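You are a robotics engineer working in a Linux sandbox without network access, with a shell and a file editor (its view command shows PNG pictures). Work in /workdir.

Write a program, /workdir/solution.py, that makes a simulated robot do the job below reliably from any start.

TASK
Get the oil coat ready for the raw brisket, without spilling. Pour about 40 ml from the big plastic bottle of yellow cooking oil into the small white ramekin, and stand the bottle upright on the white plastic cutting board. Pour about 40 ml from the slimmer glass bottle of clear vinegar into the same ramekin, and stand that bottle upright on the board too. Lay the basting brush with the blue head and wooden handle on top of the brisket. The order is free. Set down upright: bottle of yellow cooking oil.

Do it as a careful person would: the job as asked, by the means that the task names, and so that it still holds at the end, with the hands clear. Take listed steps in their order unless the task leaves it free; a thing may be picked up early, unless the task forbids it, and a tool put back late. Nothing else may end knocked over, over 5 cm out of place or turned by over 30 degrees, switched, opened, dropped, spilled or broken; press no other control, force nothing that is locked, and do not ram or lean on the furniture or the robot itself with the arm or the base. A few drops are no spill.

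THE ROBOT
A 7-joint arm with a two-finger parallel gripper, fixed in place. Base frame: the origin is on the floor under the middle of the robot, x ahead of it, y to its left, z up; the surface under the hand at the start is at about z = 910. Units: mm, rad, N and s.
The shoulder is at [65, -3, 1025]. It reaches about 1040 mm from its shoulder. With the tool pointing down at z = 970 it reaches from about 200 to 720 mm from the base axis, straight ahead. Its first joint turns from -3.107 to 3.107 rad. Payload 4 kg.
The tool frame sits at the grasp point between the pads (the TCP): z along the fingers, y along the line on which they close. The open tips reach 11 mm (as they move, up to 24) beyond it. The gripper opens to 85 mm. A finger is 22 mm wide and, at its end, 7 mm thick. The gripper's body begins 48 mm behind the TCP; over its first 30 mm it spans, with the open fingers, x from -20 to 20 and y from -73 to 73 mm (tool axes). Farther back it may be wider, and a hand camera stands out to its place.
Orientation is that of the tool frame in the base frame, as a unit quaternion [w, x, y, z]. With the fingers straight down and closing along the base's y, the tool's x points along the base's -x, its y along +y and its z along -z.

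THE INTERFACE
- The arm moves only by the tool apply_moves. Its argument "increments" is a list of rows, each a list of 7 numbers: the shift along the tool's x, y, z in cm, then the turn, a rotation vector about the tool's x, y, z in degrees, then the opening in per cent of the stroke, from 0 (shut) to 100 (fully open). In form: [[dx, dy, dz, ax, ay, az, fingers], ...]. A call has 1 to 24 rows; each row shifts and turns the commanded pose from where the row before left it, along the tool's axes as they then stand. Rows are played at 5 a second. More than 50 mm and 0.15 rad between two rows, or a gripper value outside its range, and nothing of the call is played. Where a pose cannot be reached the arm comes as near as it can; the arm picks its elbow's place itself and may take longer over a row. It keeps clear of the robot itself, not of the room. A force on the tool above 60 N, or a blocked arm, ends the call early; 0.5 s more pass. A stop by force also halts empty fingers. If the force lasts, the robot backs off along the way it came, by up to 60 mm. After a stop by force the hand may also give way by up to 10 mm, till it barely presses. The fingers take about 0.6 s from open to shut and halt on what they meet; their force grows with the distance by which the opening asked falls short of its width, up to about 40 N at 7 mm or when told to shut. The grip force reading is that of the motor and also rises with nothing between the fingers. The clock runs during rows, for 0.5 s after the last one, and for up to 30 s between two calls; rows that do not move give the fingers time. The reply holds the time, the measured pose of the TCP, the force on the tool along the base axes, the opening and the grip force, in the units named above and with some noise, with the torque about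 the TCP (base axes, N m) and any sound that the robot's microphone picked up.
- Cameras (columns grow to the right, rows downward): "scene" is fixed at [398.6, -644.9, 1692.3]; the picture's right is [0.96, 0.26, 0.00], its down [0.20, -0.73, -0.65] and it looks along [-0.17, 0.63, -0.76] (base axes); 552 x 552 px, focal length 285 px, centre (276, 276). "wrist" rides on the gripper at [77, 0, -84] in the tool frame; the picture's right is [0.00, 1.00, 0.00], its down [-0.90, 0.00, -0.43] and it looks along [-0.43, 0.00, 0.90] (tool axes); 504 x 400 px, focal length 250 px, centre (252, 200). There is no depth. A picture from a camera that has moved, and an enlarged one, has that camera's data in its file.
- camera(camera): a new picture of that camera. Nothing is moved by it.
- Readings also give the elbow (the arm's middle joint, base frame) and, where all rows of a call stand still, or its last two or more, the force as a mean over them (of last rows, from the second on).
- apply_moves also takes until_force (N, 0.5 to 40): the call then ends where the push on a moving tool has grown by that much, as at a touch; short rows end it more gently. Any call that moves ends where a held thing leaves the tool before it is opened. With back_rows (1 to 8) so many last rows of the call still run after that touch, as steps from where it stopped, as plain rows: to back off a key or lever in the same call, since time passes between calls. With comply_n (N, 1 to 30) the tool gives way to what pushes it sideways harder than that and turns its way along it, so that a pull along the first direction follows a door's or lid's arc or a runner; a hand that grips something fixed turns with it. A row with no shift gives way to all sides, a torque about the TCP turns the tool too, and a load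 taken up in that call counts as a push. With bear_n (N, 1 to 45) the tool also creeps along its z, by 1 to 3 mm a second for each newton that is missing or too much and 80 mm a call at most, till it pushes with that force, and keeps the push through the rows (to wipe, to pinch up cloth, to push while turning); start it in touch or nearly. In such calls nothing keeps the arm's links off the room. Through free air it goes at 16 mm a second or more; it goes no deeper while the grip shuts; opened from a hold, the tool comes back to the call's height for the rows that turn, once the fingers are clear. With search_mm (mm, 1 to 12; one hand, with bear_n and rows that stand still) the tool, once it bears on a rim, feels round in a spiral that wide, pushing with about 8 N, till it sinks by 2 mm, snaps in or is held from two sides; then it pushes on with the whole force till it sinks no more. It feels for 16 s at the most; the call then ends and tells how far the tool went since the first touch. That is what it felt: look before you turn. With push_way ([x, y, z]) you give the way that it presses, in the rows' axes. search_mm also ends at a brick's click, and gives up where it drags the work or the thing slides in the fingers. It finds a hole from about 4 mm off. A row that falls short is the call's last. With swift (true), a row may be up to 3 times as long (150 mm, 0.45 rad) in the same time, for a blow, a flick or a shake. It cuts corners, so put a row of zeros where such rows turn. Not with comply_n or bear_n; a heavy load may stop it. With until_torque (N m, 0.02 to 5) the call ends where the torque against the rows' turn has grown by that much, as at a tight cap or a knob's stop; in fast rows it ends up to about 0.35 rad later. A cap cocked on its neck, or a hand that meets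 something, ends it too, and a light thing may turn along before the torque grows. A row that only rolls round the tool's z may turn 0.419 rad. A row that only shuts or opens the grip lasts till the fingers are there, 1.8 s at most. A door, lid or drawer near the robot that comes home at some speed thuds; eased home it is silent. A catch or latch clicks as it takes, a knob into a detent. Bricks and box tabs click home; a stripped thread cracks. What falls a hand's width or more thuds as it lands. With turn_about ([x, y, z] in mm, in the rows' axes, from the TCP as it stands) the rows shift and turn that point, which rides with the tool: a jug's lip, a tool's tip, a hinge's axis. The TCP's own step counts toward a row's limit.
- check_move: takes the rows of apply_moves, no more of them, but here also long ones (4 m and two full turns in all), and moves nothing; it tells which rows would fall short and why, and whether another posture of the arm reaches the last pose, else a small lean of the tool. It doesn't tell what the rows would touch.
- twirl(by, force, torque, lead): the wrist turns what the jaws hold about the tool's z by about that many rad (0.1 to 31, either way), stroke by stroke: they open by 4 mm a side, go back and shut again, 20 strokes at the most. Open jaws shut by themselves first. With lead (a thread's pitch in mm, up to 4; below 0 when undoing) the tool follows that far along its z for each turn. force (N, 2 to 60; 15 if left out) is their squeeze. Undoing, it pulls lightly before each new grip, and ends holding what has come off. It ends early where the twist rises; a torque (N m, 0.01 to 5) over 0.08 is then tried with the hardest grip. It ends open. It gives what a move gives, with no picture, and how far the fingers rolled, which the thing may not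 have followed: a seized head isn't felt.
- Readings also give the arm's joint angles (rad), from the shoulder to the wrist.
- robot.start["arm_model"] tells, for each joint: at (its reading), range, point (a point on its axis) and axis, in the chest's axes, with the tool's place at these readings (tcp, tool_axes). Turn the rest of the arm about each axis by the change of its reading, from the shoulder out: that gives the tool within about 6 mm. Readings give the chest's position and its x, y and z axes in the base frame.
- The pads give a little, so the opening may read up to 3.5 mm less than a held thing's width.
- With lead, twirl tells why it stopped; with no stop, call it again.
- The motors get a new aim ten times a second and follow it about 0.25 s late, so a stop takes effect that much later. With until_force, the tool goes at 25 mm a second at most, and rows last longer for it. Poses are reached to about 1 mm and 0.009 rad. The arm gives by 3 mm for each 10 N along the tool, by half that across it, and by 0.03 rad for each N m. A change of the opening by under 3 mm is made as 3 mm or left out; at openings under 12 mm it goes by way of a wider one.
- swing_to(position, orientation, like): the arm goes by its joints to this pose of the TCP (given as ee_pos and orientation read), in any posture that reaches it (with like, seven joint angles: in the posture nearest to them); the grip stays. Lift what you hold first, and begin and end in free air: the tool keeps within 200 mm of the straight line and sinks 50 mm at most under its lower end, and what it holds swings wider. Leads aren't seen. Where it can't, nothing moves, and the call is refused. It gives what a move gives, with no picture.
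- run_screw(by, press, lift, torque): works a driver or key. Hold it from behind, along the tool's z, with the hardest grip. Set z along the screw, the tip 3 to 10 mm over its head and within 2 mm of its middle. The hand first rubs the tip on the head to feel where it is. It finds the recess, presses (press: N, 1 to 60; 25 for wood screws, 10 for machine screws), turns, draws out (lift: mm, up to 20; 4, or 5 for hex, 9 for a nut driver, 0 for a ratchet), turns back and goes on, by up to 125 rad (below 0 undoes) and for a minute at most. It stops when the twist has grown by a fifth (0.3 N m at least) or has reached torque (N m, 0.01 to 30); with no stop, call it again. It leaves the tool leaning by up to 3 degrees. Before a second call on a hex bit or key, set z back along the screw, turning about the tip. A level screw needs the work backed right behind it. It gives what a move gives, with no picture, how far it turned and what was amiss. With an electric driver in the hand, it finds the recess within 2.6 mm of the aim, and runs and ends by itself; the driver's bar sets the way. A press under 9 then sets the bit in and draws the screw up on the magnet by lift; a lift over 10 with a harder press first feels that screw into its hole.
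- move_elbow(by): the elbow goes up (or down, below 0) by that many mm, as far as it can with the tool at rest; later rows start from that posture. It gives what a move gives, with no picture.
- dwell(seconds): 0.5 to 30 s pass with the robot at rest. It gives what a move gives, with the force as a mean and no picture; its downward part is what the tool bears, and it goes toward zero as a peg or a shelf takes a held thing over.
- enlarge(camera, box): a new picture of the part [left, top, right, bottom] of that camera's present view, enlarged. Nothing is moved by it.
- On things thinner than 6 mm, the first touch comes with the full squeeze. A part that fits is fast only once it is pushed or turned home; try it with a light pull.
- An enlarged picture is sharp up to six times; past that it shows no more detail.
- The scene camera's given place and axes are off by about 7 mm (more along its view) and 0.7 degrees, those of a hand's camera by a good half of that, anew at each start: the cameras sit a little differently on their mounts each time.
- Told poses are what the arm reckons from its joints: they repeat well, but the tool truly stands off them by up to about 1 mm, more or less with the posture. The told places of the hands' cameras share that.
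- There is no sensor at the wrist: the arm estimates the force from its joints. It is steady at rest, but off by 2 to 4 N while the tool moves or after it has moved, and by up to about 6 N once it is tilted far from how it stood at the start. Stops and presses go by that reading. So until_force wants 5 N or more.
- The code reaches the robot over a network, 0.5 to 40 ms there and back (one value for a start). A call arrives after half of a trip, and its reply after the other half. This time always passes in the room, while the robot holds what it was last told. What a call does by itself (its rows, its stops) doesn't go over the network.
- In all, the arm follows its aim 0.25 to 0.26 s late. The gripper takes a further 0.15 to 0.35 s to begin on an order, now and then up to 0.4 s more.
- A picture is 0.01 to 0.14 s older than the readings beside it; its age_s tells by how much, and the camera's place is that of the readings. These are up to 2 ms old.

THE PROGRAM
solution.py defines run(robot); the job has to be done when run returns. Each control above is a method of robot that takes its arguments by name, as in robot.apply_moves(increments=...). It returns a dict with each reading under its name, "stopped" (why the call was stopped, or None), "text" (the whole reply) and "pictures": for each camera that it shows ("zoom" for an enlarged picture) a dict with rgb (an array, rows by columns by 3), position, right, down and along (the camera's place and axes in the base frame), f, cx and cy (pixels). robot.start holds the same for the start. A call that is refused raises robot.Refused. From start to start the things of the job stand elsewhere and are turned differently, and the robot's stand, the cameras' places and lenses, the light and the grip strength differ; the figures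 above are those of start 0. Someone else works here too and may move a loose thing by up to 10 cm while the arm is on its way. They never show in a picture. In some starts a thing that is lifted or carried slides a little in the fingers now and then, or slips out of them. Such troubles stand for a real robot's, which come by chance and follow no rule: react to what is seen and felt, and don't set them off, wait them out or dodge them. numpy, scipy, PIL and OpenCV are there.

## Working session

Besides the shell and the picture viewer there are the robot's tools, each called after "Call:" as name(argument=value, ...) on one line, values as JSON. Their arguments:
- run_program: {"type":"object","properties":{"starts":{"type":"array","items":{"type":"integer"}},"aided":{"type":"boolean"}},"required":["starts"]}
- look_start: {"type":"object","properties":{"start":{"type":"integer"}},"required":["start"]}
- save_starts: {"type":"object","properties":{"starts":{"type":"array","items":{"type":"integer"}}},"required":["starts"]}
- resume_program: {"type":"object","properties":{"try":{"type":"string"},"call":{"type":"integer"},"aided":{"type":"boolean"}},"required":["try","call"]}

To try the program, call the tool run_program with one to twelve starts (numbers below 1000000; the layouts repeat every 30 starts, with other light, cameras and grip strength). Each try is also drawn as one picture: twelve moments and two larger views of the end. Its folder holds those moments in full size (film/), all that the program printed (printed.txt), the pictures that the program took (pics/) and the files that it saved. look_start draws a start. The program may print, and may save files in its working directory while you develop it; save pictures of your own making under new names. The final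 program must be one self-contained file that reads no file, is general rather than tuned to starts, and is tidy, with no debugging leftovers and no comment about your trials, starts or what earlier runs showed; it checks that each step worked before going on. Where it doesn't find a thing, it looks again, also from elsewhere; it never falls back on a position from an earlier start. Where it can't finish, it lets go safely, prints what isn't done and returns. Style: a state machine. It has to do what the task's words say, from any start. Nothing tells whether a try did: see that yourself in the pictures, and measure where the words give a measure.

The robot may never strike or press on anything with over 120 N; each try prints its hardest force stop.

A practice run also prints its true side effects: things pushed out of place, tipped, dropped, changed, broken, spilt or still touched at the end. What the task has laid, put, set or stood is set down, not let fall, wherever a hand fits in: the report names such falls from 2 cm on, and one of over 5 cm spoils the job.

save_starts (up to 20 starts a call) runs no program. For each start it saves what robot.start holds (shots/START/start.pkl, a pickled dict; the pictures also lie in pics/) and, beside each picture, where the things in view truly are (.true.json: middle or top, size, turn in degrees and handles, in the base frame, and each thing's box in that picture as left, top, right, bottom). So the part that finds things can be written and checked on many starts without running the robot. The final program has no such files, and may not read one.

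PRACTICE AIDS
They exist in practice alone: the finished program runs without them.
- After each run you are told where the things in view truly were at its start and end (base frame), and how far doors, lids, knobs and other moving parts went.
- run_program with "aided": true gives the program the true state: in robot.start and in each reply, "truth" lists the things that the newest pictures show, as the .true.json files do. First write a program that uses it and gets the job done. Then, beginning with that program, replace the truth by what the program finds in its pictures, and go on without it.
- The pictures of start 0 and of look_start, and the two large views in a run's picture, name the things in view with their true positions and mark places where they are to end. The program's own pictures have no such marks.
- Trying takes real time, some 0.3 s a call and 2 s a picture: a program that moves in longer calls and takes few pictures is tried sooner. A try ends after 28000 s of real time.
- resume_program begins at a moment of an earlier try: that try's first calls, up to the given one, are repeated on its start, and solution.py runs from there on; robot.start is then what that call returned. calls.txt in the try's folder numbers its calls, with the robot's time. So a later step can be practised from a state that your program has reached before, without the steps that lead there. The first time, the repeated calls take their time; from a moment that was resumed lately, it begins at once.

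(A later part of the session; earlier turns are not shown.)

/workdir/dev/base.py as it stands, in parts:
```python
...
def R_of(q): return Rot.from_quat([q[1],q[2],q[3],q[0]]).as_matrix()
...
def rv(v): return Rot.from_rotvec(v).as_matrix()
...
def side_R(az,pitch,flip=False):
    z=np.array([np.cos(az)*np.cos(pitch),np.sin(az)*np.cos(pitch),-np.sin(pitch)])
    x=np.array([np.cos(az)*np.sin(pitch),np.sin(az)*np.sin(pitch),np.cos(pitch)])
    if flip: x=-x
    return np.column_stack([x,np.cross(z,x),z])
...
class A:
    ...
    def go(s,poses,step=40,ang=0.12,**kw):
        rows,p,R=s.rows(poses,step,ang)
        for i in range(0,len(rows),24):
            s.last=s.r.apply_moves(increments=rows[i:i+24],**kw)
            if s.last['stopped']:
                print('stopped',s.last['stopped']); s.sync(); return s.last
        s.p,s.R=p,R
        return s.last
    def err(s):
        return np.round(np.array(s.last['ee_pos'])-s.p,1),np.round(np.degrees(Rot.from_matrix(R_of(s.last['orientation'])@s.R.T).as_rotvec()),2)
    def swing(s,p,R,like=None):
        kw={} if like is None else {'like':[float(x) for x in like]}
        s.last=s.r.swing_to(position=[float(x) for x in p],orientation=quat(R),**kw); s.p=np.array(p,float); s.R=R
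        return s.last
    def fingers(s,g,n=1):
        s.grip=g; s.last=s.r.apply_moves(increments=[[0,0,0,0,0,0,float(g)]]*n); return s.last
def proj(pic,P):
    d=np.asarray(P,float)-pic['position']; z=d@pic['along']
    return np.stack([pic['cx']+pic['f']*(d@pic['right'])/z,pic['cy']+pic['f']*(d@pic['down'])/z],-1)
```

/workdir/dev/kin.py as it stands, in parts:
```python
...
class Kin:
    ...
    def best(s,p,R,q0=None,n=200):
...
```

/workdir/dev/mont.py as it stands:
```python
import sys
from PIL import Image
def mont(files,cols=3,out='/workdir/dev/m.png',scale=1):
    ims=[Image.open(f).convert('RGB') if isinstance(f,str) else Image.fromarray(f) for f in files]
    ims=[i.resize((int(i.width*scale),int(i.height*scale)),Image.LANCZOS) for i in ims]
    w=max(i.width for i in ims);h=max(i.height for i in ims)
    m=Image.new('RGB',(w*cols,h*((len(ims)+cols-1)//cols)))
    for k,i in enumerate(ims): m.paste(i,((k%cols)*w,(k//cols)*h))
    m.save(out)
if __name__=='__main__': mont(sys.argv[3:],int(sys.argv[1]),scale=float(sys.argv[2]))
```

Call:
run_program(starts=[0], aided=true)

```text
start 0: the program ran to its end; ended at 142 s after 95 calls; force stops 0; side effects: none; picture: runs/007_start0/film.png
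truly, at the start (base frame, mm): bottle of cooking oil middle [455.0, 155.0, 1053.0], turned -104.0 degrees; rub bowl middle [366.0, 14.0, 933.0], turned 98.0 degrees; meat board top [400.0, 490.0, 921.0], turned 90.0 degrees; bottle of vinegar middle [390.0, 263.0, 1026.0], turned 90.0 degrees; basting brush middle [550.0, 300.0, 916.0], turned 90.0 degrees; raw beef brisket middle [535.0, -221.0, 932.0]; plastic board middle [400.0, 490.0, 915.0], turned 90.0 degrees; green oil cap middle [467.0, 32.0, 916.0], turned 90.0 degrees
truly, at the end (base frame, mm): bottle of cooking oil middle [442.0, 167.0, 1053.0], turned -120.0 degrees; rub bowl middle [366.0, 14.0, 933.0], turned 98.0 degrees; bottle of vinegar middle [390.0, 263.0, 1026.0], turned 90.0 degrees; basting brush middle [550.0, 300.0, 916.0], turned 90.0 degrees; raw beef brisket middle [535.0, -221.0, 932.0]; salt dial middle [549.0, -42.0, 1066.0], turned to 0.0 degrees (shut -90.0, open 120.0); green oil cap middle [467.0, 32.0, 916.0], turned 90.0 degrees; salt canister middle [550.0, -40.0, 989.0], turned 90.0 degrees; used paper towel middle [611.0, 63.0, 923.0], its own corners [[566.0, 149.0, 911.0], [554.0, 71.0, 938.0], [664.0, 61.0, 936.0], [681.0, 102.0, 910.0]], 61% lying open; roll of paper towels middle [792.0, 120.0, 1069.0], turned 90.0 degrees; paper towel on the roll middle [791.0, 92.0, 1066.0], its own corners [[867.0, 129.0, 930.0], [887.0, 108.0, 1200.0], [743.0, 148.0, 1201.0], [743.0, 148.0, 930.0]], 5% lying open; pepper lid middle [747.0, -84.0, 1039.0], turned 55.0 degrees; paper towel on the roll middle [811.0, 133.0, 1067.0], its own corners [[744.0, 149.0, 930.0], [743.0, 148.0, 1201.0], [802.0, 65.0, 1204.0], [797.0, 64.0, 933.0]], 3% lying open; wooden towel holder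 middle [792.0, 120.0, 1089.0], turned 115.0 degrees; grey baking sheet middle [517.0, -228.0, 919.0], turned 89.0 degrees; jar of black pepper middle [747.0, -84.0, 977.0], turned 55.0 degrees
truly, parts that move: salt dial turns from -90 (shut) to 120 (open) degrees: 0 at the start, 0 to 0 on the way, 0 at the end
  -2.5    1.4] -120.0 69
up 72.6 F [2.3, -0.8, -2.2] T [0.1, -0.15, 0.27] gap 28.3 40.3  [] in tool [-133.9   -2.     1.7] -120.0 1
down 74.4 F [2.2, -1.2, 3.8] T [-0.07, -0.06, 0.38] gap 28.3 39.3  [] in tool [-134.2   -2.5    1.1] -120.0 1
open 76.8 F [2.25, -0.96, 0.52] T [0.03, 0.0, 0.3] gap 85.2 0.1  [] in tool [-135.5   -5.     2.6] -120.0 0
h 255
shut 81.7 F [2.15, -2.32, 5.8] T [0.17, -0.1, 0.22] gap 47.5 38.7  [] in tool [-115.8    0.3    1. ] -120.0 0
stopped stopped in row 2: the held thing left the tool; the commanded pose is now the measured one
lift 82.7 F [2.6, -0.4, 3.0] T [-0.05, -0.22, 0.08] gap 28.1 40.1 stopped in row 2: the held thing left the tool; the commanded pose is now the measured one [] in tool [-133.7    0.     0.4] -121.0 0
30 86.1 F [3.2, -1.9, -3.3] T [0.44, 0.22, 0.54] gap 28.3 39.6  [] in tool [-134.6   -1.1    0.3] -120.0 29
60 88.3 F [2.7, -2.0, -2.0] T [0.3, 0.41, 0.29] gap 28.3 39.8  [] in tool [-133.9   -2.2    1.1] -120.0 58
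70 89.5 F [1.9, -1.5, -3.7] T [0.46, 0.45, 0.23] gap 28.3 39.7  [] in tool [-134.3   -2.6    1.3] -120.0 69
dw 100.0 F [1.79, -1.46, -3.66] T [0.44, 0.48, 0.23] gap 28.3 39.9  [] in tool [-134.3   -2.6    1.3] -120.0 68
up 104.4 F [2.3, -1.4, -1.8] T [-0.25, 0.01, 0.27] gap 28.3 39.9  [] in tool [-134.5   -2.     1.1] -120.0 1
down 106.1 F [3.0, -0.7, -0.3] T [-0.1, -0.25, 0.31] gap 28.3 39.8  [] in tool [-134.1   -2.5    1.2] -120.0 1
open 108.1 F [2.26, -1.6, 0.9] T [0.08, -0.03, 0.19] gap 85.2 0.0  [] in tool [-134.2   -5.8    1.1] -120.0 0
h 235
shut 114.1 F [1.62, -1.14, 0.27] T [0.18, -0.25, 0.21] gap 69.6 39.6  [] in tool [-92.2   0.6   1.2] -120.0 0
lift 115.2 F [1.3, -1.6, -3.4] T [0.13, -0.14, 0.17] gap 69.6 39.6  [] in tool [-91.9  -0.1   1.2] -120.0 0
30 118.5 F [2.3, -0.8, -2.6] T [0.23, 0.1, 0.25] gap 69.6 39.6  [] in tool [-92.5   0.9   0.7] -120.0 30
60 120.6 F [3.0, -0.6, -2.6] T [0.29, 0.36, 0.45] gap 69.1 39.7  [] in tool [-92.3   0.5   1. ] -120.0 60
70 121.8 F [3.5, -0.9, -3.1] T [0.39, 0.34, 0.51] gap 69.1 39.1  [] in tool [-92.   -0.4   0.8] -120.0 70
dw 132.4 F [3.61, -1.11, -2.5] T [0.37, 0.41, 0.5] gap 69.1 38.5  [] in tool [-92.5   0.8   1.3] -120.0 69
up 136.8 F [2.5, -1.4, -3.0] T [0.14, -0.14, 0.32] gap 69.1 39.0  [] in tool [-92.1   0.1   1. ] -120.0 0
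down 138.9 F [2.6, -1.2, 1.7] T [0.03, -0.21, 0.48] gap 69.1 39.0  [] in tool [-92.5  -0.6   1.1] -120.0 0
open 140.9 F [2.7, -0.63, -0.27] T [0.26, -0.15, 0.36] gap 85.2 0.0  [] in tool [-92.8  -1.1   0.7] -120.0 0
```

```bash
cd /workdir; head -22 runs/007_start0/printed.txt; python3 dev/mont.py 3 1 $(ls runs/007_start0/pics/*wrist.png | sed -n '2p;3p;5p;8p;9p')
```

```text
h 273
[-0.7  0.2  0.2  2.3 -1.3  1.8  2.5]
shut 12.9 F [2.78, -2.34, 6.1] T [0.15, -0.16, 0.52] gap 29.3 39.4  [] in tool [-133.7    0.8    0.3] -113.0 0
lift 13.9 F [1.8, -1.1, -3.8] T [0.16, -0.29, 0.02] gap 28.8 37.6  [] in tool [-134.4   -0.     1.7] -114.0 0
30 17.4 F [1.3, -1.7, -5.0] T [0.45, -0.05, 0.04] gap 28.8 37.4  [] in tool [-134.2   -1.3    0.9] -115.0 29
60 23.9 F [2.1, -0.9, -3.9] T [0.49, 0.44, 0.37] gap 28.8 37.1  [] in tool [-134.3   -3.4    0.2] -118.0 58
70 25.1 F [2.7, -1.8, -2.3] T [0.37, 0.6, 0.33] gap 28.8 38.3  [] in tool [-134.3   -4.4   -0.2] -118.0 68
dw 35.6 F [2.62, -1.82, -3.49] T [0.51, 0.54, 0.36] gap 28.8 37.7  [] in tool [-134.    -3.4   -0.2] -119.0 68
up 39.8 F [2.2, -0.8, -3.0] T [0.07, -0.02, 0.31] gap 28.8 37.5  [] in tool [-134.8   -2.5   -0.6] -116.0 1
down 41.8 F [2.1, -1.6, 0.8] T [-0.06, -0.18, 0.39] gap 28.8 37.3  [] in tool [-134.3   -1.8   -0.9] -116.0 1
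open 44.0 F [2.12, -2.01, 0.85] T [0.18, -0.11, 0.43] gap 85.2 0.0  [] in tool [-134.3   -3.8   -1.1] -116.0 0
h 266
shut 49.1 F [1.08, -2.0, 7.42] T [0.19, -0.18, 0.21] gap 34.3 38.8  [] in tool [-128.    -0.     0.3] -119.0 0
lift 50.6 F [1.6, -1.2, -3.5] T [0.09, -0.15, 0.23] gap 28.3 39.6  [] in tool [-134.1   -0.1    0.8] -120.0 0
30 54.3 F [1.8, -0.8, -1.7] T [0.14, 0.33, 0.15] gap 28.3 39.7  [] in tool [-134.6   -0.9    1.3] -120.0 29
60 56.6 F [2.0, -1.0, -3.4] T [0.43, 0.51, 0.31] gap 28.3 40.0  [] in tool [-134.1   -2.2    1. ] -120.0 59
70 57.8 F [2.5, -2.2, -2.5] T [0.45, 0.51, 0.33] gap 28.3 40.2  [] in tool [-134.5   -2.5    1.4] -120.0 68
dw 68.3 F [2.93, -2.04, -2.07] T [0.46, 0.53, 0.37] gap 28.3 40.0  [] in tool [-134.5   -2.5    1.4] -120.0 69
up 72.6 F [2.3, -0.8, -2.2] T [0.1, -0.15, 0.27] gap 28.3 40.3  [] in tool [-133.9   -2.     1.7] -120.0 1
down 74.4 F [2.2, -1.2, 3.8] T [-0.07, -0.06, 0.38] gap 28.3 39.3  [] in tool [-134.2   -2.5    1.1] -120.0 1
open 76.8 F [2.25, -0.96, 0.52] T [0.03, 0.0, 0.3] gap 85.2 0.1  [] in tool [-135.5   -5.     2.6] -120.0 0
h 255
```

View /workdir/dev/m.png

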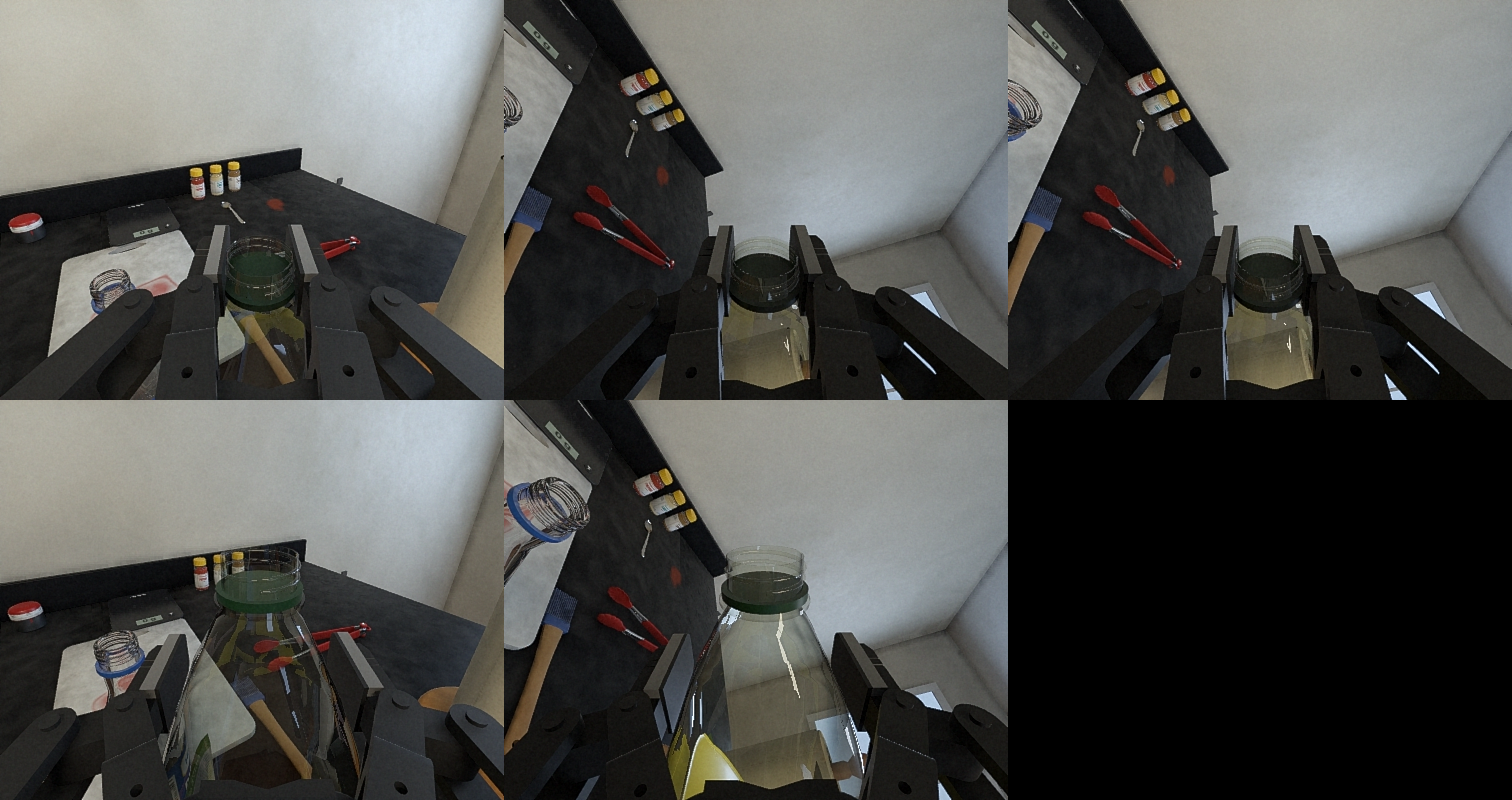

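```bash
cd /workdir; cat >> dev/base.py <<'E'
def zoom(robot,pic,pts,cam='wrist',pad=4):
    uv=proj(pic,pts); h,w=pic['rgb'].shape[:2]
    lo=np.maximum(uv.min(0)-pad,0); hi=np.minimum(uv.max(0)+pad,[w,h])
    return robot.enlarge(camera=cam,box=[int(lo[0]),int(lo[1]),int(hi[0]),int(hi[1])])
def ring(c,r,z,n=24):
    t=np.linspace(0,2*np.pi,n,endpoint=False); return np.c_[c[0]+r*np.cos(t),c[1]+r*np.sin(t),np.full(n,z)]
E
cat dev/base.py dev/kin.py > solution.py; cat >> solution.py <<'E'
np.set_printoptions(precision=1,suppress=True,linewidth=150)
def run(robot):
    a=A(robot); k=Kin(robot.start)
    T={t['name']:t for t in robot.start['truth']}
    def show(tag,r=None):
        r=r or a.last
        print(tag,r['t'],*a.err(),'F',r.get('mean force',r['force']),'gap',r['finger_gap'],r['gripper_force'],r['stopped'] or '',[x for x in r if 'reach' in x or 'sound' in x or 'heard' in x])
    def tr(cam='scene'):
        r=robot.camera(camera=cam)
        t=[t for t in r['truth'] if 'cooking' in t['name']][0]
        print('in tool',R_of(a.last['orientation']).T@(np.array(t['centre'])-a.last['ee_pos']),t['yaw'],t['tilt'],[t for t in r['truth'] if 'bowl' in t['name']])
        return np.array(t['centre'])
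    r=a.go([(a.p+[0,0,60],a.R)])
    o=np.array(T['bottle of cooking oil']['centre']); b=np.array(T['rub bowl']['centre'])
    az=np.radians(67); R=side_R(az,0); d=R[:,2]
    a.go([(np.array([300,0,1270.]),a.R)])
    h=232; o[2]=910+h
    q=k.best(o-100*d,R,np.array(a.last['joint angles'])); print(q)
    a.swing(o-100*d,R,q)
    a.go([(o-40*d+[0,0,15],R),(o+[0,0,15],R),(o,R)],step=20)
    a.fingers(0,4); show('shut'); tr()
    a.go([(o+[0,0,60],R)],step=10); show('lift'); tr()
    u=np.array([np.sin(az),-np.cos(az),0])
    lip=np.array([286-h,13,0.])
    def pose(t,z):
        Rt=R@rv([0,0,np.radians(t)]); L=np.r_[b[:2]-8*u[:2],910+z]
        return L-Rt@lip,Rt
    a.go([pose(0,340)],step=20); show('over')
    a.go([pose(20,320),pose(40,260),pose(60,180),pose(70,140),pose(76,115),pose(80,100)],step=20,ang=0.06); show('80'); print(a.last['joint angles']); tr()
    pic=robot.camera(camera='wrist')['pictures']['wrist']
    for t in np.arange(81,97,1.0):
        a.go([pose(t,max(100-(t-80)*4,80))]); show(t)
        robot.camera(camera='wrist')
        show('  dw',robot.dwell(seconds=2))
        pic=robot.camera(camera='wrist')['pictures']['wrist']
        rgb=pic['rgb'].astype(float); uv=proj(pic,ring(b,20,916)).astype(int); uv=np.clip(uv,0,[503,399]); c=rgb[uv[:,1],uv[:,0]].mean(0); print(c)
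        if c[2]<0.6*c[0]: break
    for i in range(4):
        show('  dw',robot.dwell(seconds=3)); robot.camera(camera='wrist')
    tr()
E
```

```text
(no output)
```

Call:
run_program(starts=[0], aided=true)

```text
start 0: the program ran to its end; ended at 90 s after 86 calls; force stops 0; side effects: oil tipped; oil is still touched; picture: runs/008_start0/film.png
truly, at the start (base frame, mm): bottle of cooking oil middle [455.0, 155.0, 1053.0], turned -104.0 degrees; rub bowl middle [366.0, 14.0, 933.0], turned 98.0 degrees; meat board top [400.0, 490.0, 921.0], turned 90.0 degrees; bottle of vinegar middle [390.0, 263.0, 1026.0], turned 90.0 degrees; basting brush middle [550.0, 300.0, 916.0], turned 90.0 degrees; raw beef brisket middle [535.0, -221.0, 932.0]; plastic board middle [400.0, 490.0, 915.0], turned 90.0 degrees; green oil cap middle [467.0, 32.0, 916.0], turned 90.0 degrees
truly, at the end (base frame, mm): bottle of cooking oil middle [228.0, 77.0, 1014.0], turned -115.0 degrees; rub bowl middle [361.0, 15.0, 933.0], turned 97.0 degrees; bottle of vinegar middle [390.0, 263.0, 1026.0], turned 90.0 degrees; basting brush middle [550.0, 300.0, 916.0], turned 90.0 degrees; raw beef brisket middle [535.0, -221.0, 932.0]; green oil cap middle [467.0, 32.0, 916.0], turned 90.0 degrees; salt canister middle [550.0, -40.0, 989.0], turned 90.0 degrees; salt dial middle [549.0, -42.0, 1066.0], turned to 0.0 degrees (shut -90.0, open 120.0); used paper towel middle [611.0, 63.0, 923.0], its own corners [[566.0, 149.0, 911.0], [554.0, 71.0, 938.0], [664.0, 61.0, 936.0], [681.0, 102.0, 910.0]], 61% lying open; grey baking sheet middle [517.0, -228.0, 919.0], turned 89.0 degrees
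truly, parts that move: salt dial turns from -90 (shut) to 120 (open) degrees: 0 at the start, 0 to 0 on the way, 0 at the end; utensil drawer slides from 0 (shut) to 385 (open) mm: 0 at the start, 0 to 0 on the way, 0 at the end
ap 71.5 35.9  []
  dw 41.8 [ 0.1 -0.7 -0. ] [ 0.1  0.  -0.2] F [1.89, -0.72, -2.61] gap 71.5 36.3  []
[114.8 111.3 100.8]
87.0 42.6 [ 0.1 -0.7 -0.4] [-0.1  0.1 -0.2] F [2.8, -1.1, -3.3] gap 71.5 36.4  []
  dw 45.1 [ 0.1 -0.7 -0.4] [-0.1  0.1 -0.2] F [2.74, -1.24, -3.27] gap 71.5 36.4  []
[103.5 100.5  91.2]
88.0 45.9 [ 0.1 -0.8  0.5] [-0.1  0.1 -0.1] F [2.0, -1.8, -3.2] gap 71.5 36.2  []
  dw 48.4 [ 0.1 -0.8  0.5] [-0.1  0.1 -0.1] F [1.98, -1.78, -3.14] gap 71.5 36.1  []
[110.5 107.1  97.3]
89.0 49.2 [ 0.1 -0.7  0.7] [-0.   0.  -0.2] F [1.4, -2.1, -2.2] gap 71.5 35.9  []
  dw 51.7 [ 0.1 -0.7  0.7] [-0.   0.  -0.2] F [3.29, -2.12, -3.38] gap 71.3 36.1  []
[107.  104.3  94.1]
90.0 52.6 [-0.3 -0.1  0.3] [-0.1  0.2 -0.2] F [2.7, -1.4, -3.8] gap 71.3 36.1  []
  dw 55.1 [-0.3 -0.1  0.3] [-0.1  0.2 -0.2] F [2.81, -1.44, -4.01] gap 71.3 35.9  []
[102.9  99.8  90.5]
91.0 55.9 [-0.4 -0.  -0.3] [-0.2 -0.4 -0.3] F [3.4, -1.3, -2.6] gap 71.3 36.2  []
  dw 58.5 [-0.4 -0.  -0.3] [-0.2 -0.4 -0.3] F [3.42, -1.14, -2.67] gap 71.3 35.6  []
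[117.5 114.2 103.2]
92.0 59.2 [-0.4 -0.2 -0.6] [ 0.1 -0.2 -0.2] F [3.1, -2.3, -2.9] gap 71.3 36.4  []
  dw 61.8 [-0.4 -0.2 -0.6] [ 0.1 -0.2 -0.2] F [2.87, -2.32, -3.05] gap 71.3 36.1  []
[98.5 96.  86.2]
93.0 62.5 [ 0.4 -0.2 -0.3] [-0.1 -0.2 -0.2] F [1.9, -0.6, -2.4] gap 71.3 36.0  []
  dw 65.1 [ 0.4 -0.2 -0.3] [-0.1 -0.2 -0.2] F [1.93, -0.63, -2.51] gap 71.3 36.1  []
[97.1 94.5 86. ]
94.0 65.8 [ 0.  -0.1 -0. ] [-0.2  0.1 -0.2] F [2.2, -1.4, -3.8] gap 71.3 35.6  []
  dw 68.4 [ 0.  -0.1 -0. ] [-0.2  0.1 -0.2] F [2.26, -1.37, -3.65] gap 71.3 35.5  []
[100.3  97.6  88.4]
95.0 69.1 [-0.2 -0.2  0.1] [-0.1 -0.2 -0.2] F [1.8, -1.8, -3.0] gap 71.3 36.0  []
  dw 71.7 [-0.2 -0.2  0.1] [-0.1 -0.2 -0.2] F [1.96, -1.78, -3.24] gap 71.3 36.0  []
[108.1 105.   95.6]
96.0 72.7 [-0.4 -0.1 -0.3] [-0.1 -0.1 -0.1] F [1.7, -0.2, -3.1] gap 71.3 36.2  []
  dw 75.2 [-0.4 -0.1 -0.3] [-0.1 -0.1 -0.1] F [2.26, -0.89, -3.59] gap 71.3 35.9  []
[101.2  98.2  89.5]
  dw 78.8 [-0.4 -0.1 -0.3] [-0.1 -0.1 -0.1] F [2.23, -0.91, -3.58] gap 71.3 36.2  []
  dw 82.3 [-0.4 -0.1 -0.3] [-0.1 -0.1 -0.1] F [2.23, -0.92, -3.59] gap 71.3 36.2  []
  dw 85.9 [-0.4 -0.1 -0.3] [-0.1 -0.1 -0.1] F [2.23, -0.91, -3.61] gap 71.3 35.8  []
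  dw 89.4 [-0.4 -0.1 -0.3] [-0.1 -0.1 -0.1] F [2.23, -0.9, -3.63] gap 71.3 36.1  []
in tool [-91.1   3.6   4.1] -115.0 94 [{'name': 'rub bowl', 'centre': [361.0, 15.0, 933.0], 'size': [90.0, 88.0, 46.0], 'yaw': 97.0, 'tilt': 0, 'foot_top_z': [910.0, 956.0]}]
```

```bash
cd /workdir; head -12 runs/008_start0/printed.txt; python3 dev/mont.py 3 1 $(ls runs/008_start0/pics/*wrist.png | sed -n '2p;20p;30p;38p') $(ls runs/008_start0/pics/*scene.png | tail -2)
```

```text
[-0.9  0.4 -0.2  2.2 -1.2  1.7  2.6]
shut 11.7 [-0.4 -0.2  0.6] [-0.   0.  -0.1] F [2.19, -1.04, 0.89] gap 72.5 39.0  []
in tool [-89.6  -0.1   1.3] -105.0 0 [{'name': 'rub bowl', 'centre': [366.0, 14.0, 933.0], 'size': [90.0, 88.0, 46.0], 'yaw': 98.0, 'tilt': 0, 'foot_top_z': [910.0, 956.0]}]
lift 13.5 [-0.1  0.1  0.9] [-0.1 -0.4 -0.2] F [1.8, -2.2, -3.4] gap 72.0 38.6  []
in tool [-89.9   0.    1.2] -105.0 0 [{'name': 'rub bowl', 'centre': [366.0, 14.0, 933.0], 'size': [90.0, 88.0, 46.0], 'yaw': 98.0, 'tilt': 0, 'foot_top_z': [910.0, 956.0]}]
over 15.8 [-0.3 -0.   0.3] [-0.  -0.1 -0.2] F [2.7, -0.7, -3.1] gap 72.0 38.6  []
80 21.9 [ 1.2 -0.8  0.1] [ 0.1  0.1 -0.2] F [2.8, -1.3, -3.1] gap 71.5 36.1  []
[-0.99, 0.77, 0.148, 2.426, -0.874, 1.62, 1.847]
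in tool [-91.1   3.    3.1] -112.0 78 [{'name': 'rub bowl', 'centre': [361.0, 15.0, 933.0], 'size': [90.0, 88.0, 46.0], 'yaw': 97.0, 'tilt': 0, 'foot_top_z': [910.0, 956.0]}]
81.0 22.7 [0.2 0.4 0.5] [-0.2 -0.1 -0.1] F [2.5, -1.9, -2.5] gap 71.5 35.8  []
  dw 25.2 [0.2 0.4 0.5] [-0.2 -0.1 -0.1] F [1.69, -1.51, -2.84] gap 71.5 35.6  []
[97.7 94.5 85.8]
```

View /workdir/dev/m.png

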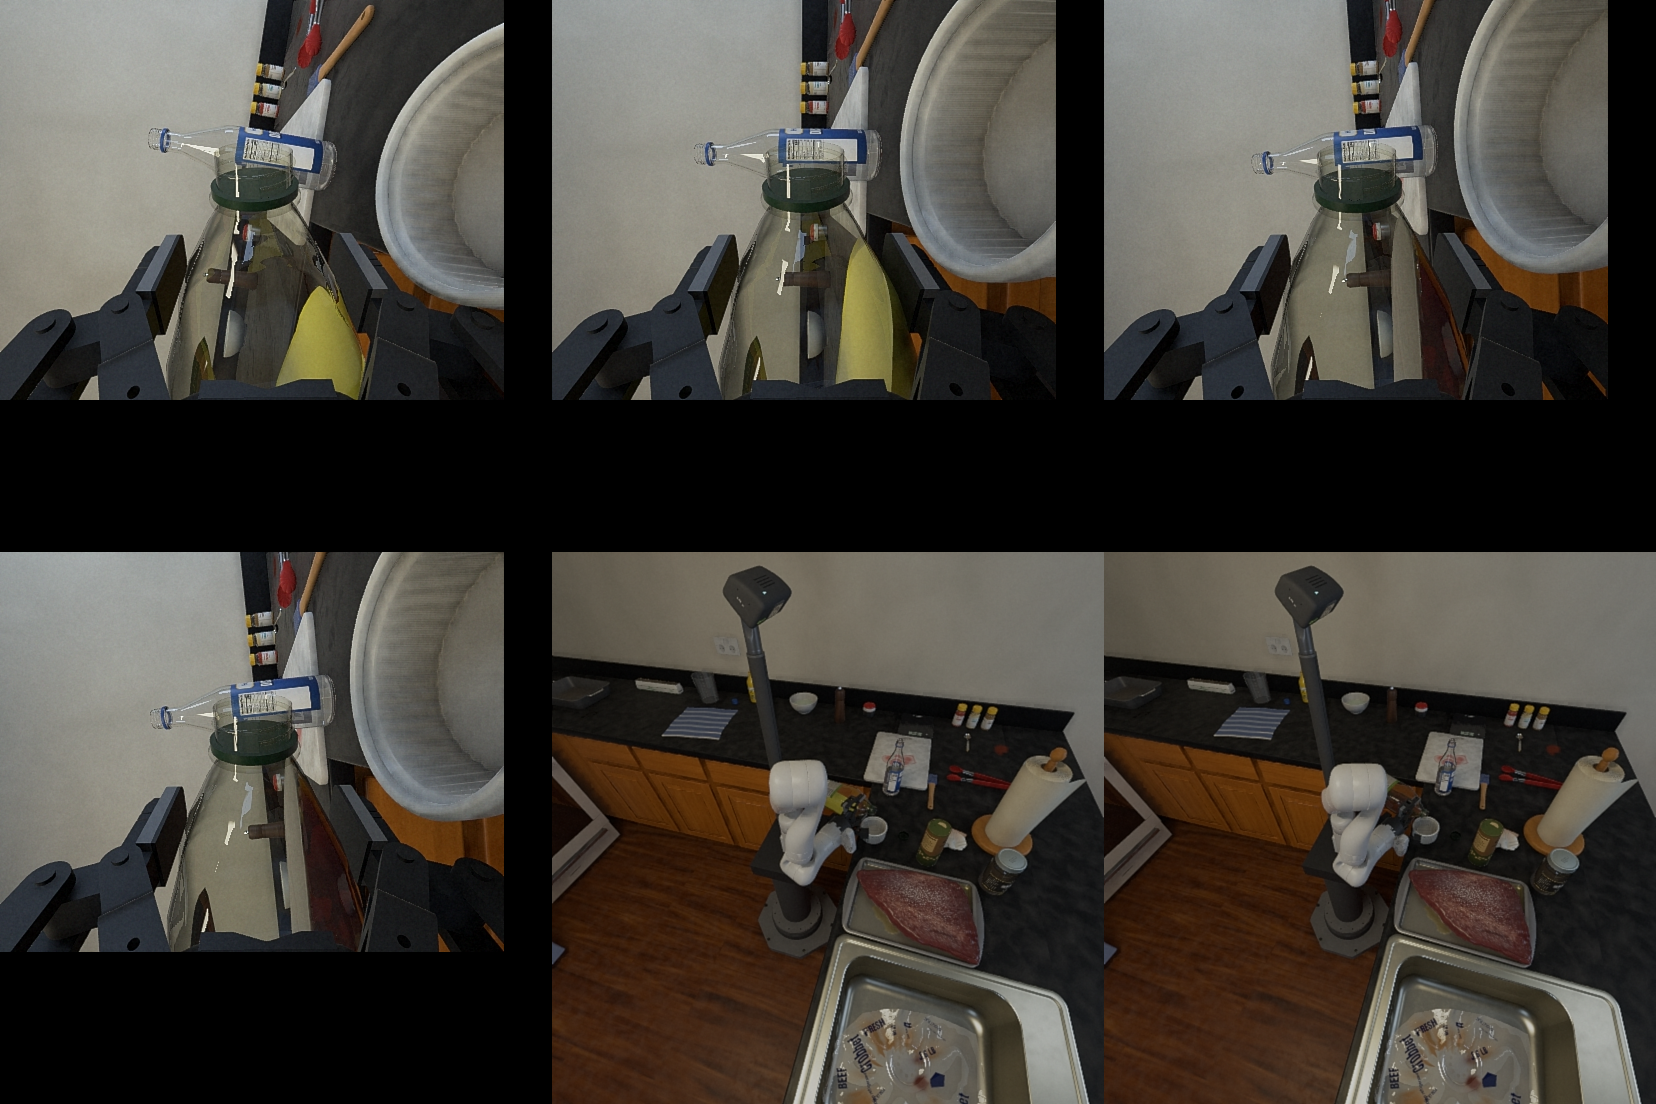

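```bash
cd /workdir; tail -3 runs/008_start0/calls.txt; cat dev/base.py dev/kin.py > solution.py; cat >> solution.py <<'E'
np.set_printoptions(precision=1,suppress=True,linewidth=150)
def run(robot):
    a=A(robot); a.grip=0
    b=np.array([361,15,933.])
    def show(tag,r=None):
        r=r or a.last
        print(tag,r['t'],'F',r.get('mean force',r['force']),r['torque'],r['stopped'] or '',[x for x in r if 'reach' in x or 'sound' in x or 'heard' in x])
    az=np.radians(67); R=side_R(az,0); d=R[:,2]
    h=232
    u=np.array([np.sin(az),-np.cos(az),0])
    lip=np.array([286-h,13,0.])
    def pose(t,z):
        Rt=R@rv([0,0,np.radians(t)]); L=np.r_[b[:2]-8*u[:2],910+z]
        return L-Rt@lip,Rt
    for t in np.arange(97,110,1.0):
        a.go([pose(t,80)]); show(t)
        show('  dw',robot.dwell(seconds=2))
        pic=robot.camera(camera='wrist')['pictures']['wrist']
        rgb=pic['rgb'].astype(float); uv=proj(pic,ring(b,20,916)).astype(int); uv=np.clip(uv,0,[503,399]); c=rgb[uv[:,1],uv[:,0]].mean(0); print(c)
        if c[2]<0.7*c[0]: break
    for i in range(6):
        show('  dw',robot.dwell(seconds=3)); robot.camera(camera='wrist')
E
```

```text
84 89.4 s dwell
85 89.5 s camera
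86 89.5 s camera
```

Call:
resume_program(try="runs/008_start0", call=85, aided=true)

```text
start 0: the program ran to its end; ended at 117 s after 18 calls; force stops 0; side effects: oil tipped; oil is still touched; picture: runs/009_start0/film.png
truly, at the start (base frame, mm): bottle of cooking oil middle [455.0, 155.0, 1053.0], turned -104.0 degrees; rub bowl middle [366.0, 14.0, 933.0], turned 98.0 degrees; meat board top [400.0, 490.0, 921.0], turned 90.0 degrees; bottle of vinegar middle [390.0, 263.0, 1026.0], turned 90.0 degrees; basting brush middle [550.0, 300.0, 916.0], turned 90.0 degrees; raw beef brisket middle [535.0, -221.0, 932.0]; plastic board middle [400.0, 490.0, 915.0], turned 90.0 degrees; green oil cap middle [467.0, 32.0, 916.0], turned 90.0 degrees
truly, at the end (base frame, mm): bottle of cooking oil middle [224.0, 77.0, 1020.0], turned -115.0 degrees; rub bowl middle [361.0, 15.0, 933.0], turned 97.0 degrees; bottle of vinegar middle [390.0, 263.0, 1026.0], turned 90.0 degrees; basting brush middle [550.0, 300.0, 916.0], turned 90.0 degrees; raw beef brisket middle [535.0, -221.0, 932.0]; green oil cap middle [467.0, 32.0, 916.0], turned 90.0 degrees; salt canister middle [550.0, -40.0, 989.0], turned 90.0 degrees; salt dial middle [549.0, -42.0, 1066.0], turned to 0.0 degrees (shut -90.0, open 120.0); used paper towel middle [611.0, 63.0, 923.0], its own corners [[566.0, 149.0, 911.0], [554.0, 71.0, 938.0], [664.0, 61.0, 936.0], [681.0, 102.0, 910.0]], 61% lying open; grey baking sheet middle [517.0, -228.0, 919.0], turned 89.0 degrees
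truly, parts that move: salt dial turns from -90 (shut) to 120 (open) degrees: 0 at the start, 0 to 0 on the way, 0 at the end; utensil drawer slides from 0 (shut) to 385 (open) mm: 0 at the start, 0 to 0 on the way, 0 at the end
97.0 90.2 F [2.3, -1.4, -3.7] [0.03, -0.49, 0.3]  []
  dw 92.7 F [3.3, -1.36, -4.34] [0.05, -0.58, 0.43]  []
[105.1 102.5  94. ]
98.0 93.5 F [2.3, -2.0, -3.5] [0.01, -0.46, 0.35]  []
  dw 96.0 F [2.24, -2.04, -3.6] [0.03, -0.45, 0.35]  []
[99.6 92.2 53.9]
  dw 99.6 F [2.22, -2.02, -3.49] [0.04, -0.45, 0.35]  []
  dw 103.1 F [2.22, -2.02, -3.4] [0.04, -0.44, 0.33]  []
  dw 106.7 F [2.23, -2.0, -3.35] [0.05, -0.44, 0.34]  []
  dw 110.2 F [2.21, -2.0, -3.33] [0.02, -0.42, 0.31]  []
  dw 113.8 F [2.21, -1.98, -3.29] [0.0, -0.42, 0.32]  []
  dw 117.3 F [2.23, -1.98, -3.3] [0.05, -0.43, 0.34]  []
```

```bash
cd /workdir; python3 dev/mont.py 3 1 $(ls runs/009_start0/pics/*wrist.png | sed -n '1,5p;8p')
```

```text
(no output)
```

View /workdir/dev/m.png

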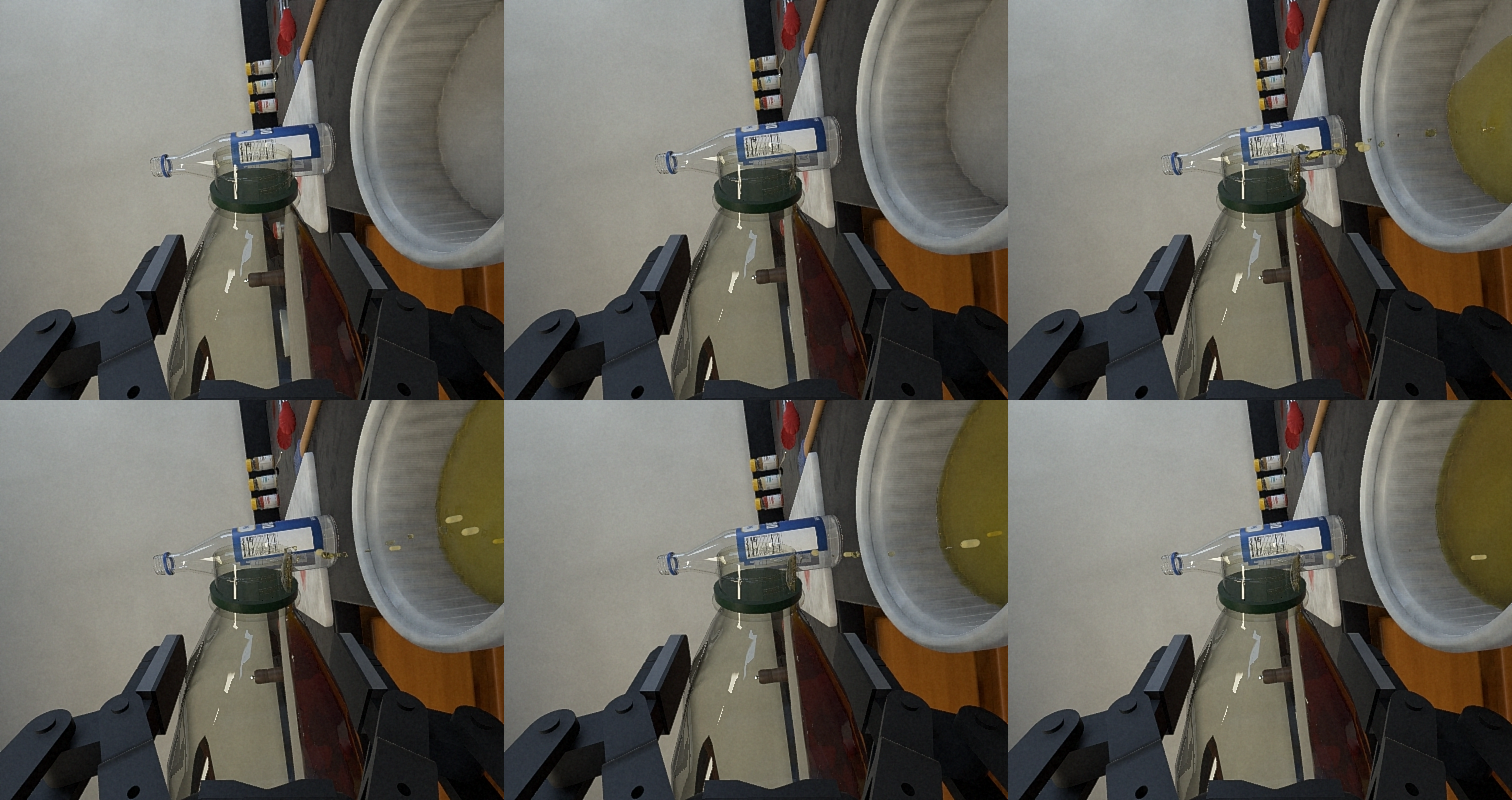

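```bash
cd /workdir; tail -2 runs/009_start0/calls.txt; cat dev/base.py dev/kin.py > solution.py; cat >> solution.py <<'E'
np.set_printoptions(precision=1,suppress=True,linewidth=150)
def run(robot):
    a=A(robot); a.grip=0
    b=np.array([361,15,933.])
    def show(tag,r=None):
        r=r or a.last
        print(tag,r['t'],'F',r.get('mean force',r['force']),'gap',r['finger_gap'],r['gripper_force'],r['stopped'] or '',[x for x in r if 'reach' in x or 'sound' in x or 'heard' in x])
    def tr(n='vinegar'):
        r=robot.camera(camera='scene')
        t=[t for t in r['truth'] if n in t['name']][0]
        print('   in tool',R_of(a.last['orientation']).T@(np.array(t['centre'])-a.last['ee_pos']),t['centre'],t['yaw'],t['tilt'],[t['centre'] for t in r['truth'] if 'bowl' in t['name']])
        return np.array(t['centre'])
    az=np.radians(67); R=side_R(az,0); d=R[:,2]
    u=np.array([np.sin(az),-np.cos(az),0])
    lip=np.array([286-232,13,0.])
    def pose(t,z):
        Rt=R@rv([0,0,np.radians(t)]); L=np.r_[b[:2]-8*u[:2],910+z]
        return L-Rt@lip,Rt
    a.go([pose(90,85)]); robot.dwell(seconds=1); robot.camera(camera='wrist')
    a.go([pose(80,105),pose(70,150),pose(60,190),pose(40,270),pose(20,320),pose(0,340)],ang=0.07); show('up'); tr('cooking')
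    a.go([(np.array([400,100,1400.]),R),(np.array([430,580,1400.]),R),(np.array([430,580,921+232+20.]),R)]); show('over'); print(a.last['joint angles'])
    a.go([(a.p-[0,0,30],R)],step=5,until_force=5); show('down'); tr('cooking')
    a.fingers(100,4); a.go([(a.p+[0,0,80],R),(np.array([330,150,1250.]),R)]); tr('cooking')
    o=tr()
    for h in (150,165,200):
        o[2]=910+h; print('h',h)
        a.go([(o-70*d,R),(o,R)],step=20)
        a.fingers(0,4); show('shut'); tr()
        a.go([(o+[0,0,20],R)],step=10); show('lift'); tr()
        a.go([(o+[0,0,50],R)],step=20)
        a.go([(a.p,R@rv([0,0,np.radians(55)]))],ang=0.07); show(55); tr()
        robot.camera(camera='wrist')
        a.go([(a.p,R)],ang=0.07); show('up'); c=tr()
        if h==200: break
        a.go([(a.p-[0,0,c[2]-1026+0.5],R)],step=10); 
        a.fingers(100,4); o=tr()
        a.go([(a.p-60*d,R)])
    lip=np.array([233-200,10,0.])
    a.go([pose(0,300),pose(30,260),pose(50,190),pose(65,135),pose(70,118)],ang=0.07); show('70'); tr()
    robot.camera(camera='wrist')
E
```

```text
102 117.3 s dwell
103 117.4 s camera
```

Call:
resume_program(try="runs/009_start0", call=102, aided=true)

```text
start 0: the program ran to its end; ended at 195 s after 58 calls; force stops 0; side effects: none; picture: runs/010_start0/film.png
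truly, at the start (base frame, mm): bottle of cooking oil middle [455.0, 155.0, 1053.0], turned -104.0 degrees; rub bowl middle [366.0, 14.0, 933.0], turned 98.0 degrees; meat board top [400.0, 490.0, 921.0], turned 90.0 degrees; bottle of vinegar middle [390.0, 263.0, 1026.0], turned 90.0 degrees; basting brush middle [550.0, 300.0, 916.0], turned 90.0 degrees; raw beef brisket middle [535.0, -221.0, 932.0]; plastic board middle [400.0, 490.0, 915.0], turned 90.0 degrees; green oil cap middle [467.0, 32.0, 916.0], turned 90.0 degrees
truly, at the end (base frame, mm): bottle of cooking oil middle [438.0, 579.0, 1064.0], turned -109.0 degrees; rub bowl middle [393.0, 2.0, 933.0], turned 98.0 degrees; bottle of vinegar middle [390.0, 263.0, 1026.0], turned 90.0 degrees; basting brush middle [550.0, 300.0, 916.0], turned 90.0 degrees; raw beef brisket middle [535.0, -221.0, 932.0]; salt dial middle [549.0, -42.0, 1066.0], turned to 0.0 degrees (shut -90.0, open 120.0); green oil cap middle [467.0, 32.0, 916.0], turned 90.0 degrees; salt canister middle [550.0, -40.0, 989.0], turned 90.0 degrees; grey baking sheet middle [517.0, -228.0, 919.0], turned 89.0 degrees; used paper towel middle [611.0, 63.0, 923.0], its own corners [[566.0, 149.0, 911.0], [554.0, 71.0, 938.0], [664.0, 61.0, 936.0], [681.0, 102.0, 910.0]], 61% lying open
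truly, parts that move: salt dial turns from -90 (shut) to 120 (open) degrees: 0 at the start, 0 to 0 on the way, 0 at the end; dial turns from 0 (shut) to 355 (open) degrees: 0 at the start, 0 to 0 on the way, 0 at the end; head of the pepper mill turns from 0 (shut) to 3600 (open) degrees: -0 at the start, -0 to -0 on the way, -0 at the end
 5: the force on the tool changed by as much as was asked; the commanded pose now lies on the row's line, as far along as the tool got
down 137.5 F [2.6, -1.4, -0.5] gap 70.8 34.6 stopped in row 5: the force on the tool changed by as much as was asked; the commanded pose now lies on the row's line, as far along as the tool got []
   in tool [-91.6   2.3   2.8] [434.0, 582.0, 1065.0] -107.0 2 [[393.0, 2.0, 933.0]]
   in tool [-186.1  -70.5  436.5] [438.0, 579.0, 1064.0] -109.0 0 [[393.0, 2.0, 933.0]]
   in tool [-224.1    9.9  127.2] [390.0, 263.0, 1026.0] 90.0 0 [[393.0, 2.0, 933.0]]
h 150
shut 147.1 F [1.24, -0.17, 1.82] gap 0.0 27.7  []
   in tool [-119.5    3.7   97.7] [390.0, 263.0, 1026.0] 90.0 0 [[393.0, 2.0, 933.0]]
lift 148.1 F [2.0, -0.8, 1.1] gap 0.0 28.7  []
   in tool [-139.2    4.3   97.8] [390.0, 263.0, 1026.0] 90.0 0 [[393.0, 2.0, 933.0]]
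55 152.4 F [3.1, -0.8, 1.2] gap 0.0 27.5  []
   in tool [-94.4 142.3  96.2] [390.0, 263.0, 1026.0] 90.0 0 [[393.0, 2.0, 933.0]]
up 155.9 F [2.3, -1.2, 0.3] gap 0.0 28.2  []
   in tool [-170.7    3.7   96.9] [390.0, 263.0, 1026.0] 90.0 0 [[393.0, 2.0, 933.0]]
   in tool [-169.4    4.3   97. ] [390.0, 263.0, 1026.0] 90.0 0 [[393.0, 2.0, 933.0]]
h 165
shut 163.8 F [2.66, -1.32, 0.78] gap 0.0 28.7  []
   in tool [-135.1    3.7   96.7] [390.0, 263.0, 1026.0] 90.0 0 [[393.0, 2.0, 933.0]]
lift 164.7 F [1.7, -1.1, 0.0] gap 0.0 28.7  []
   in tool [-155.     4.3   97.1] [390.0, 263.0, 1026.0] 90.0 0 [[393.0, 2.0, 933.0]]
55 169.0 F [3.3, -1.3, 0.1] gap 0.0 29.0  []
   in tool [-101.4  153.8   97.8] [390.0, 263.0, 1026.0] 90.0 0 [[393.0, 2.0, 933.0]]
up 172.4 F [3.0, -1.3, 0.3] gap 0.0 28.7  []
   in tool [-185.     4.3   96.3] [390.0, 263.0, 1026.0] 90.0 0 [[393.0, 2.0, 933.0]]
   in tool [-184.5    4.5   96.6] [390.0, 263.0, 1026.0] 90.0 0 [[393.0, 2.0, 933.0]]
h 200
shut 179.9 F [1.93, -1.32, 0.56] gap 0.0 32.3  []
   in tool [-170.     4.6   96.4] [390.0, 263.0, 1026.0] 90.0 0 [[393.0, 2.0, 933.0]]
lift 180.9 F [2.2, -1.2, -0.2] gap 0.0 32.4  []
   in tool [-190.5    4.8   97. ] [390.0, 263.0, 1026.0] 90.0 0 [[393.0, 2.0, 933.0]]
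55 185.1 F [1.8, -0.9, 0.3] gap 0.0 31.6  []
   in tool [-123.3  182.6   96.4] [390.0, 263.0, 1026.0] 90.0 0 [[393.0, 2.0, 933.0]]
up 188.5 F [3.2, -1.1, 0.8] gap 0.0 32.3  []
   in tool [-220.4    3.7   96.2] [390.0, 263.0, 1026.0] 90.0 0 [[393.0, 2.0, 933.0]]
70 194.8 F [2.6, -2.7, 1.5] gap 0.0 32.0  []
   in tool [-52.5  73.7 336. ] [390.0, 263.0, 1026.0] 90.0 0 [[393.0, 2.0, 933.0]]
```

```bash
cd /workdir; head -6 runs/010_start0/printed.txt | cut -c1-330; python3 dev/mont.py 3 1 $(ls runs/010_start0/pics/*wrist.png | sed -n '2p;$p') $(ls runs/010_start0/pics/*scene.png | sed -n '2p')
```

```text
up 125.2 F [1.8, 0.1, -2.7] gap 71.3 35.3  []
   in tool [-91.3   3.    3.8] [345.0, 26.0, 1105.0] -106.0 2 [[393.0, 2.0, 933.0]]
over 135.9 F [2.4, -0.5, -2.9] gap 71.3 34.5  []
[0.061, 1.098, -1.566, 1.95, -0.281, -0.815, 1.333]
stopped stopped in row 5: the force on the tool changed by as much as was asked; the commanded pose now lies on the row's line, as far along as the tool got
down 137.5 F [2.6, -1.4, -0.5] gap 70.8 34.6 stopped in row 5: the force on the tool changed by as much as was asked; the commanded pose now lies on the row's line, as far along as the tool got []
```

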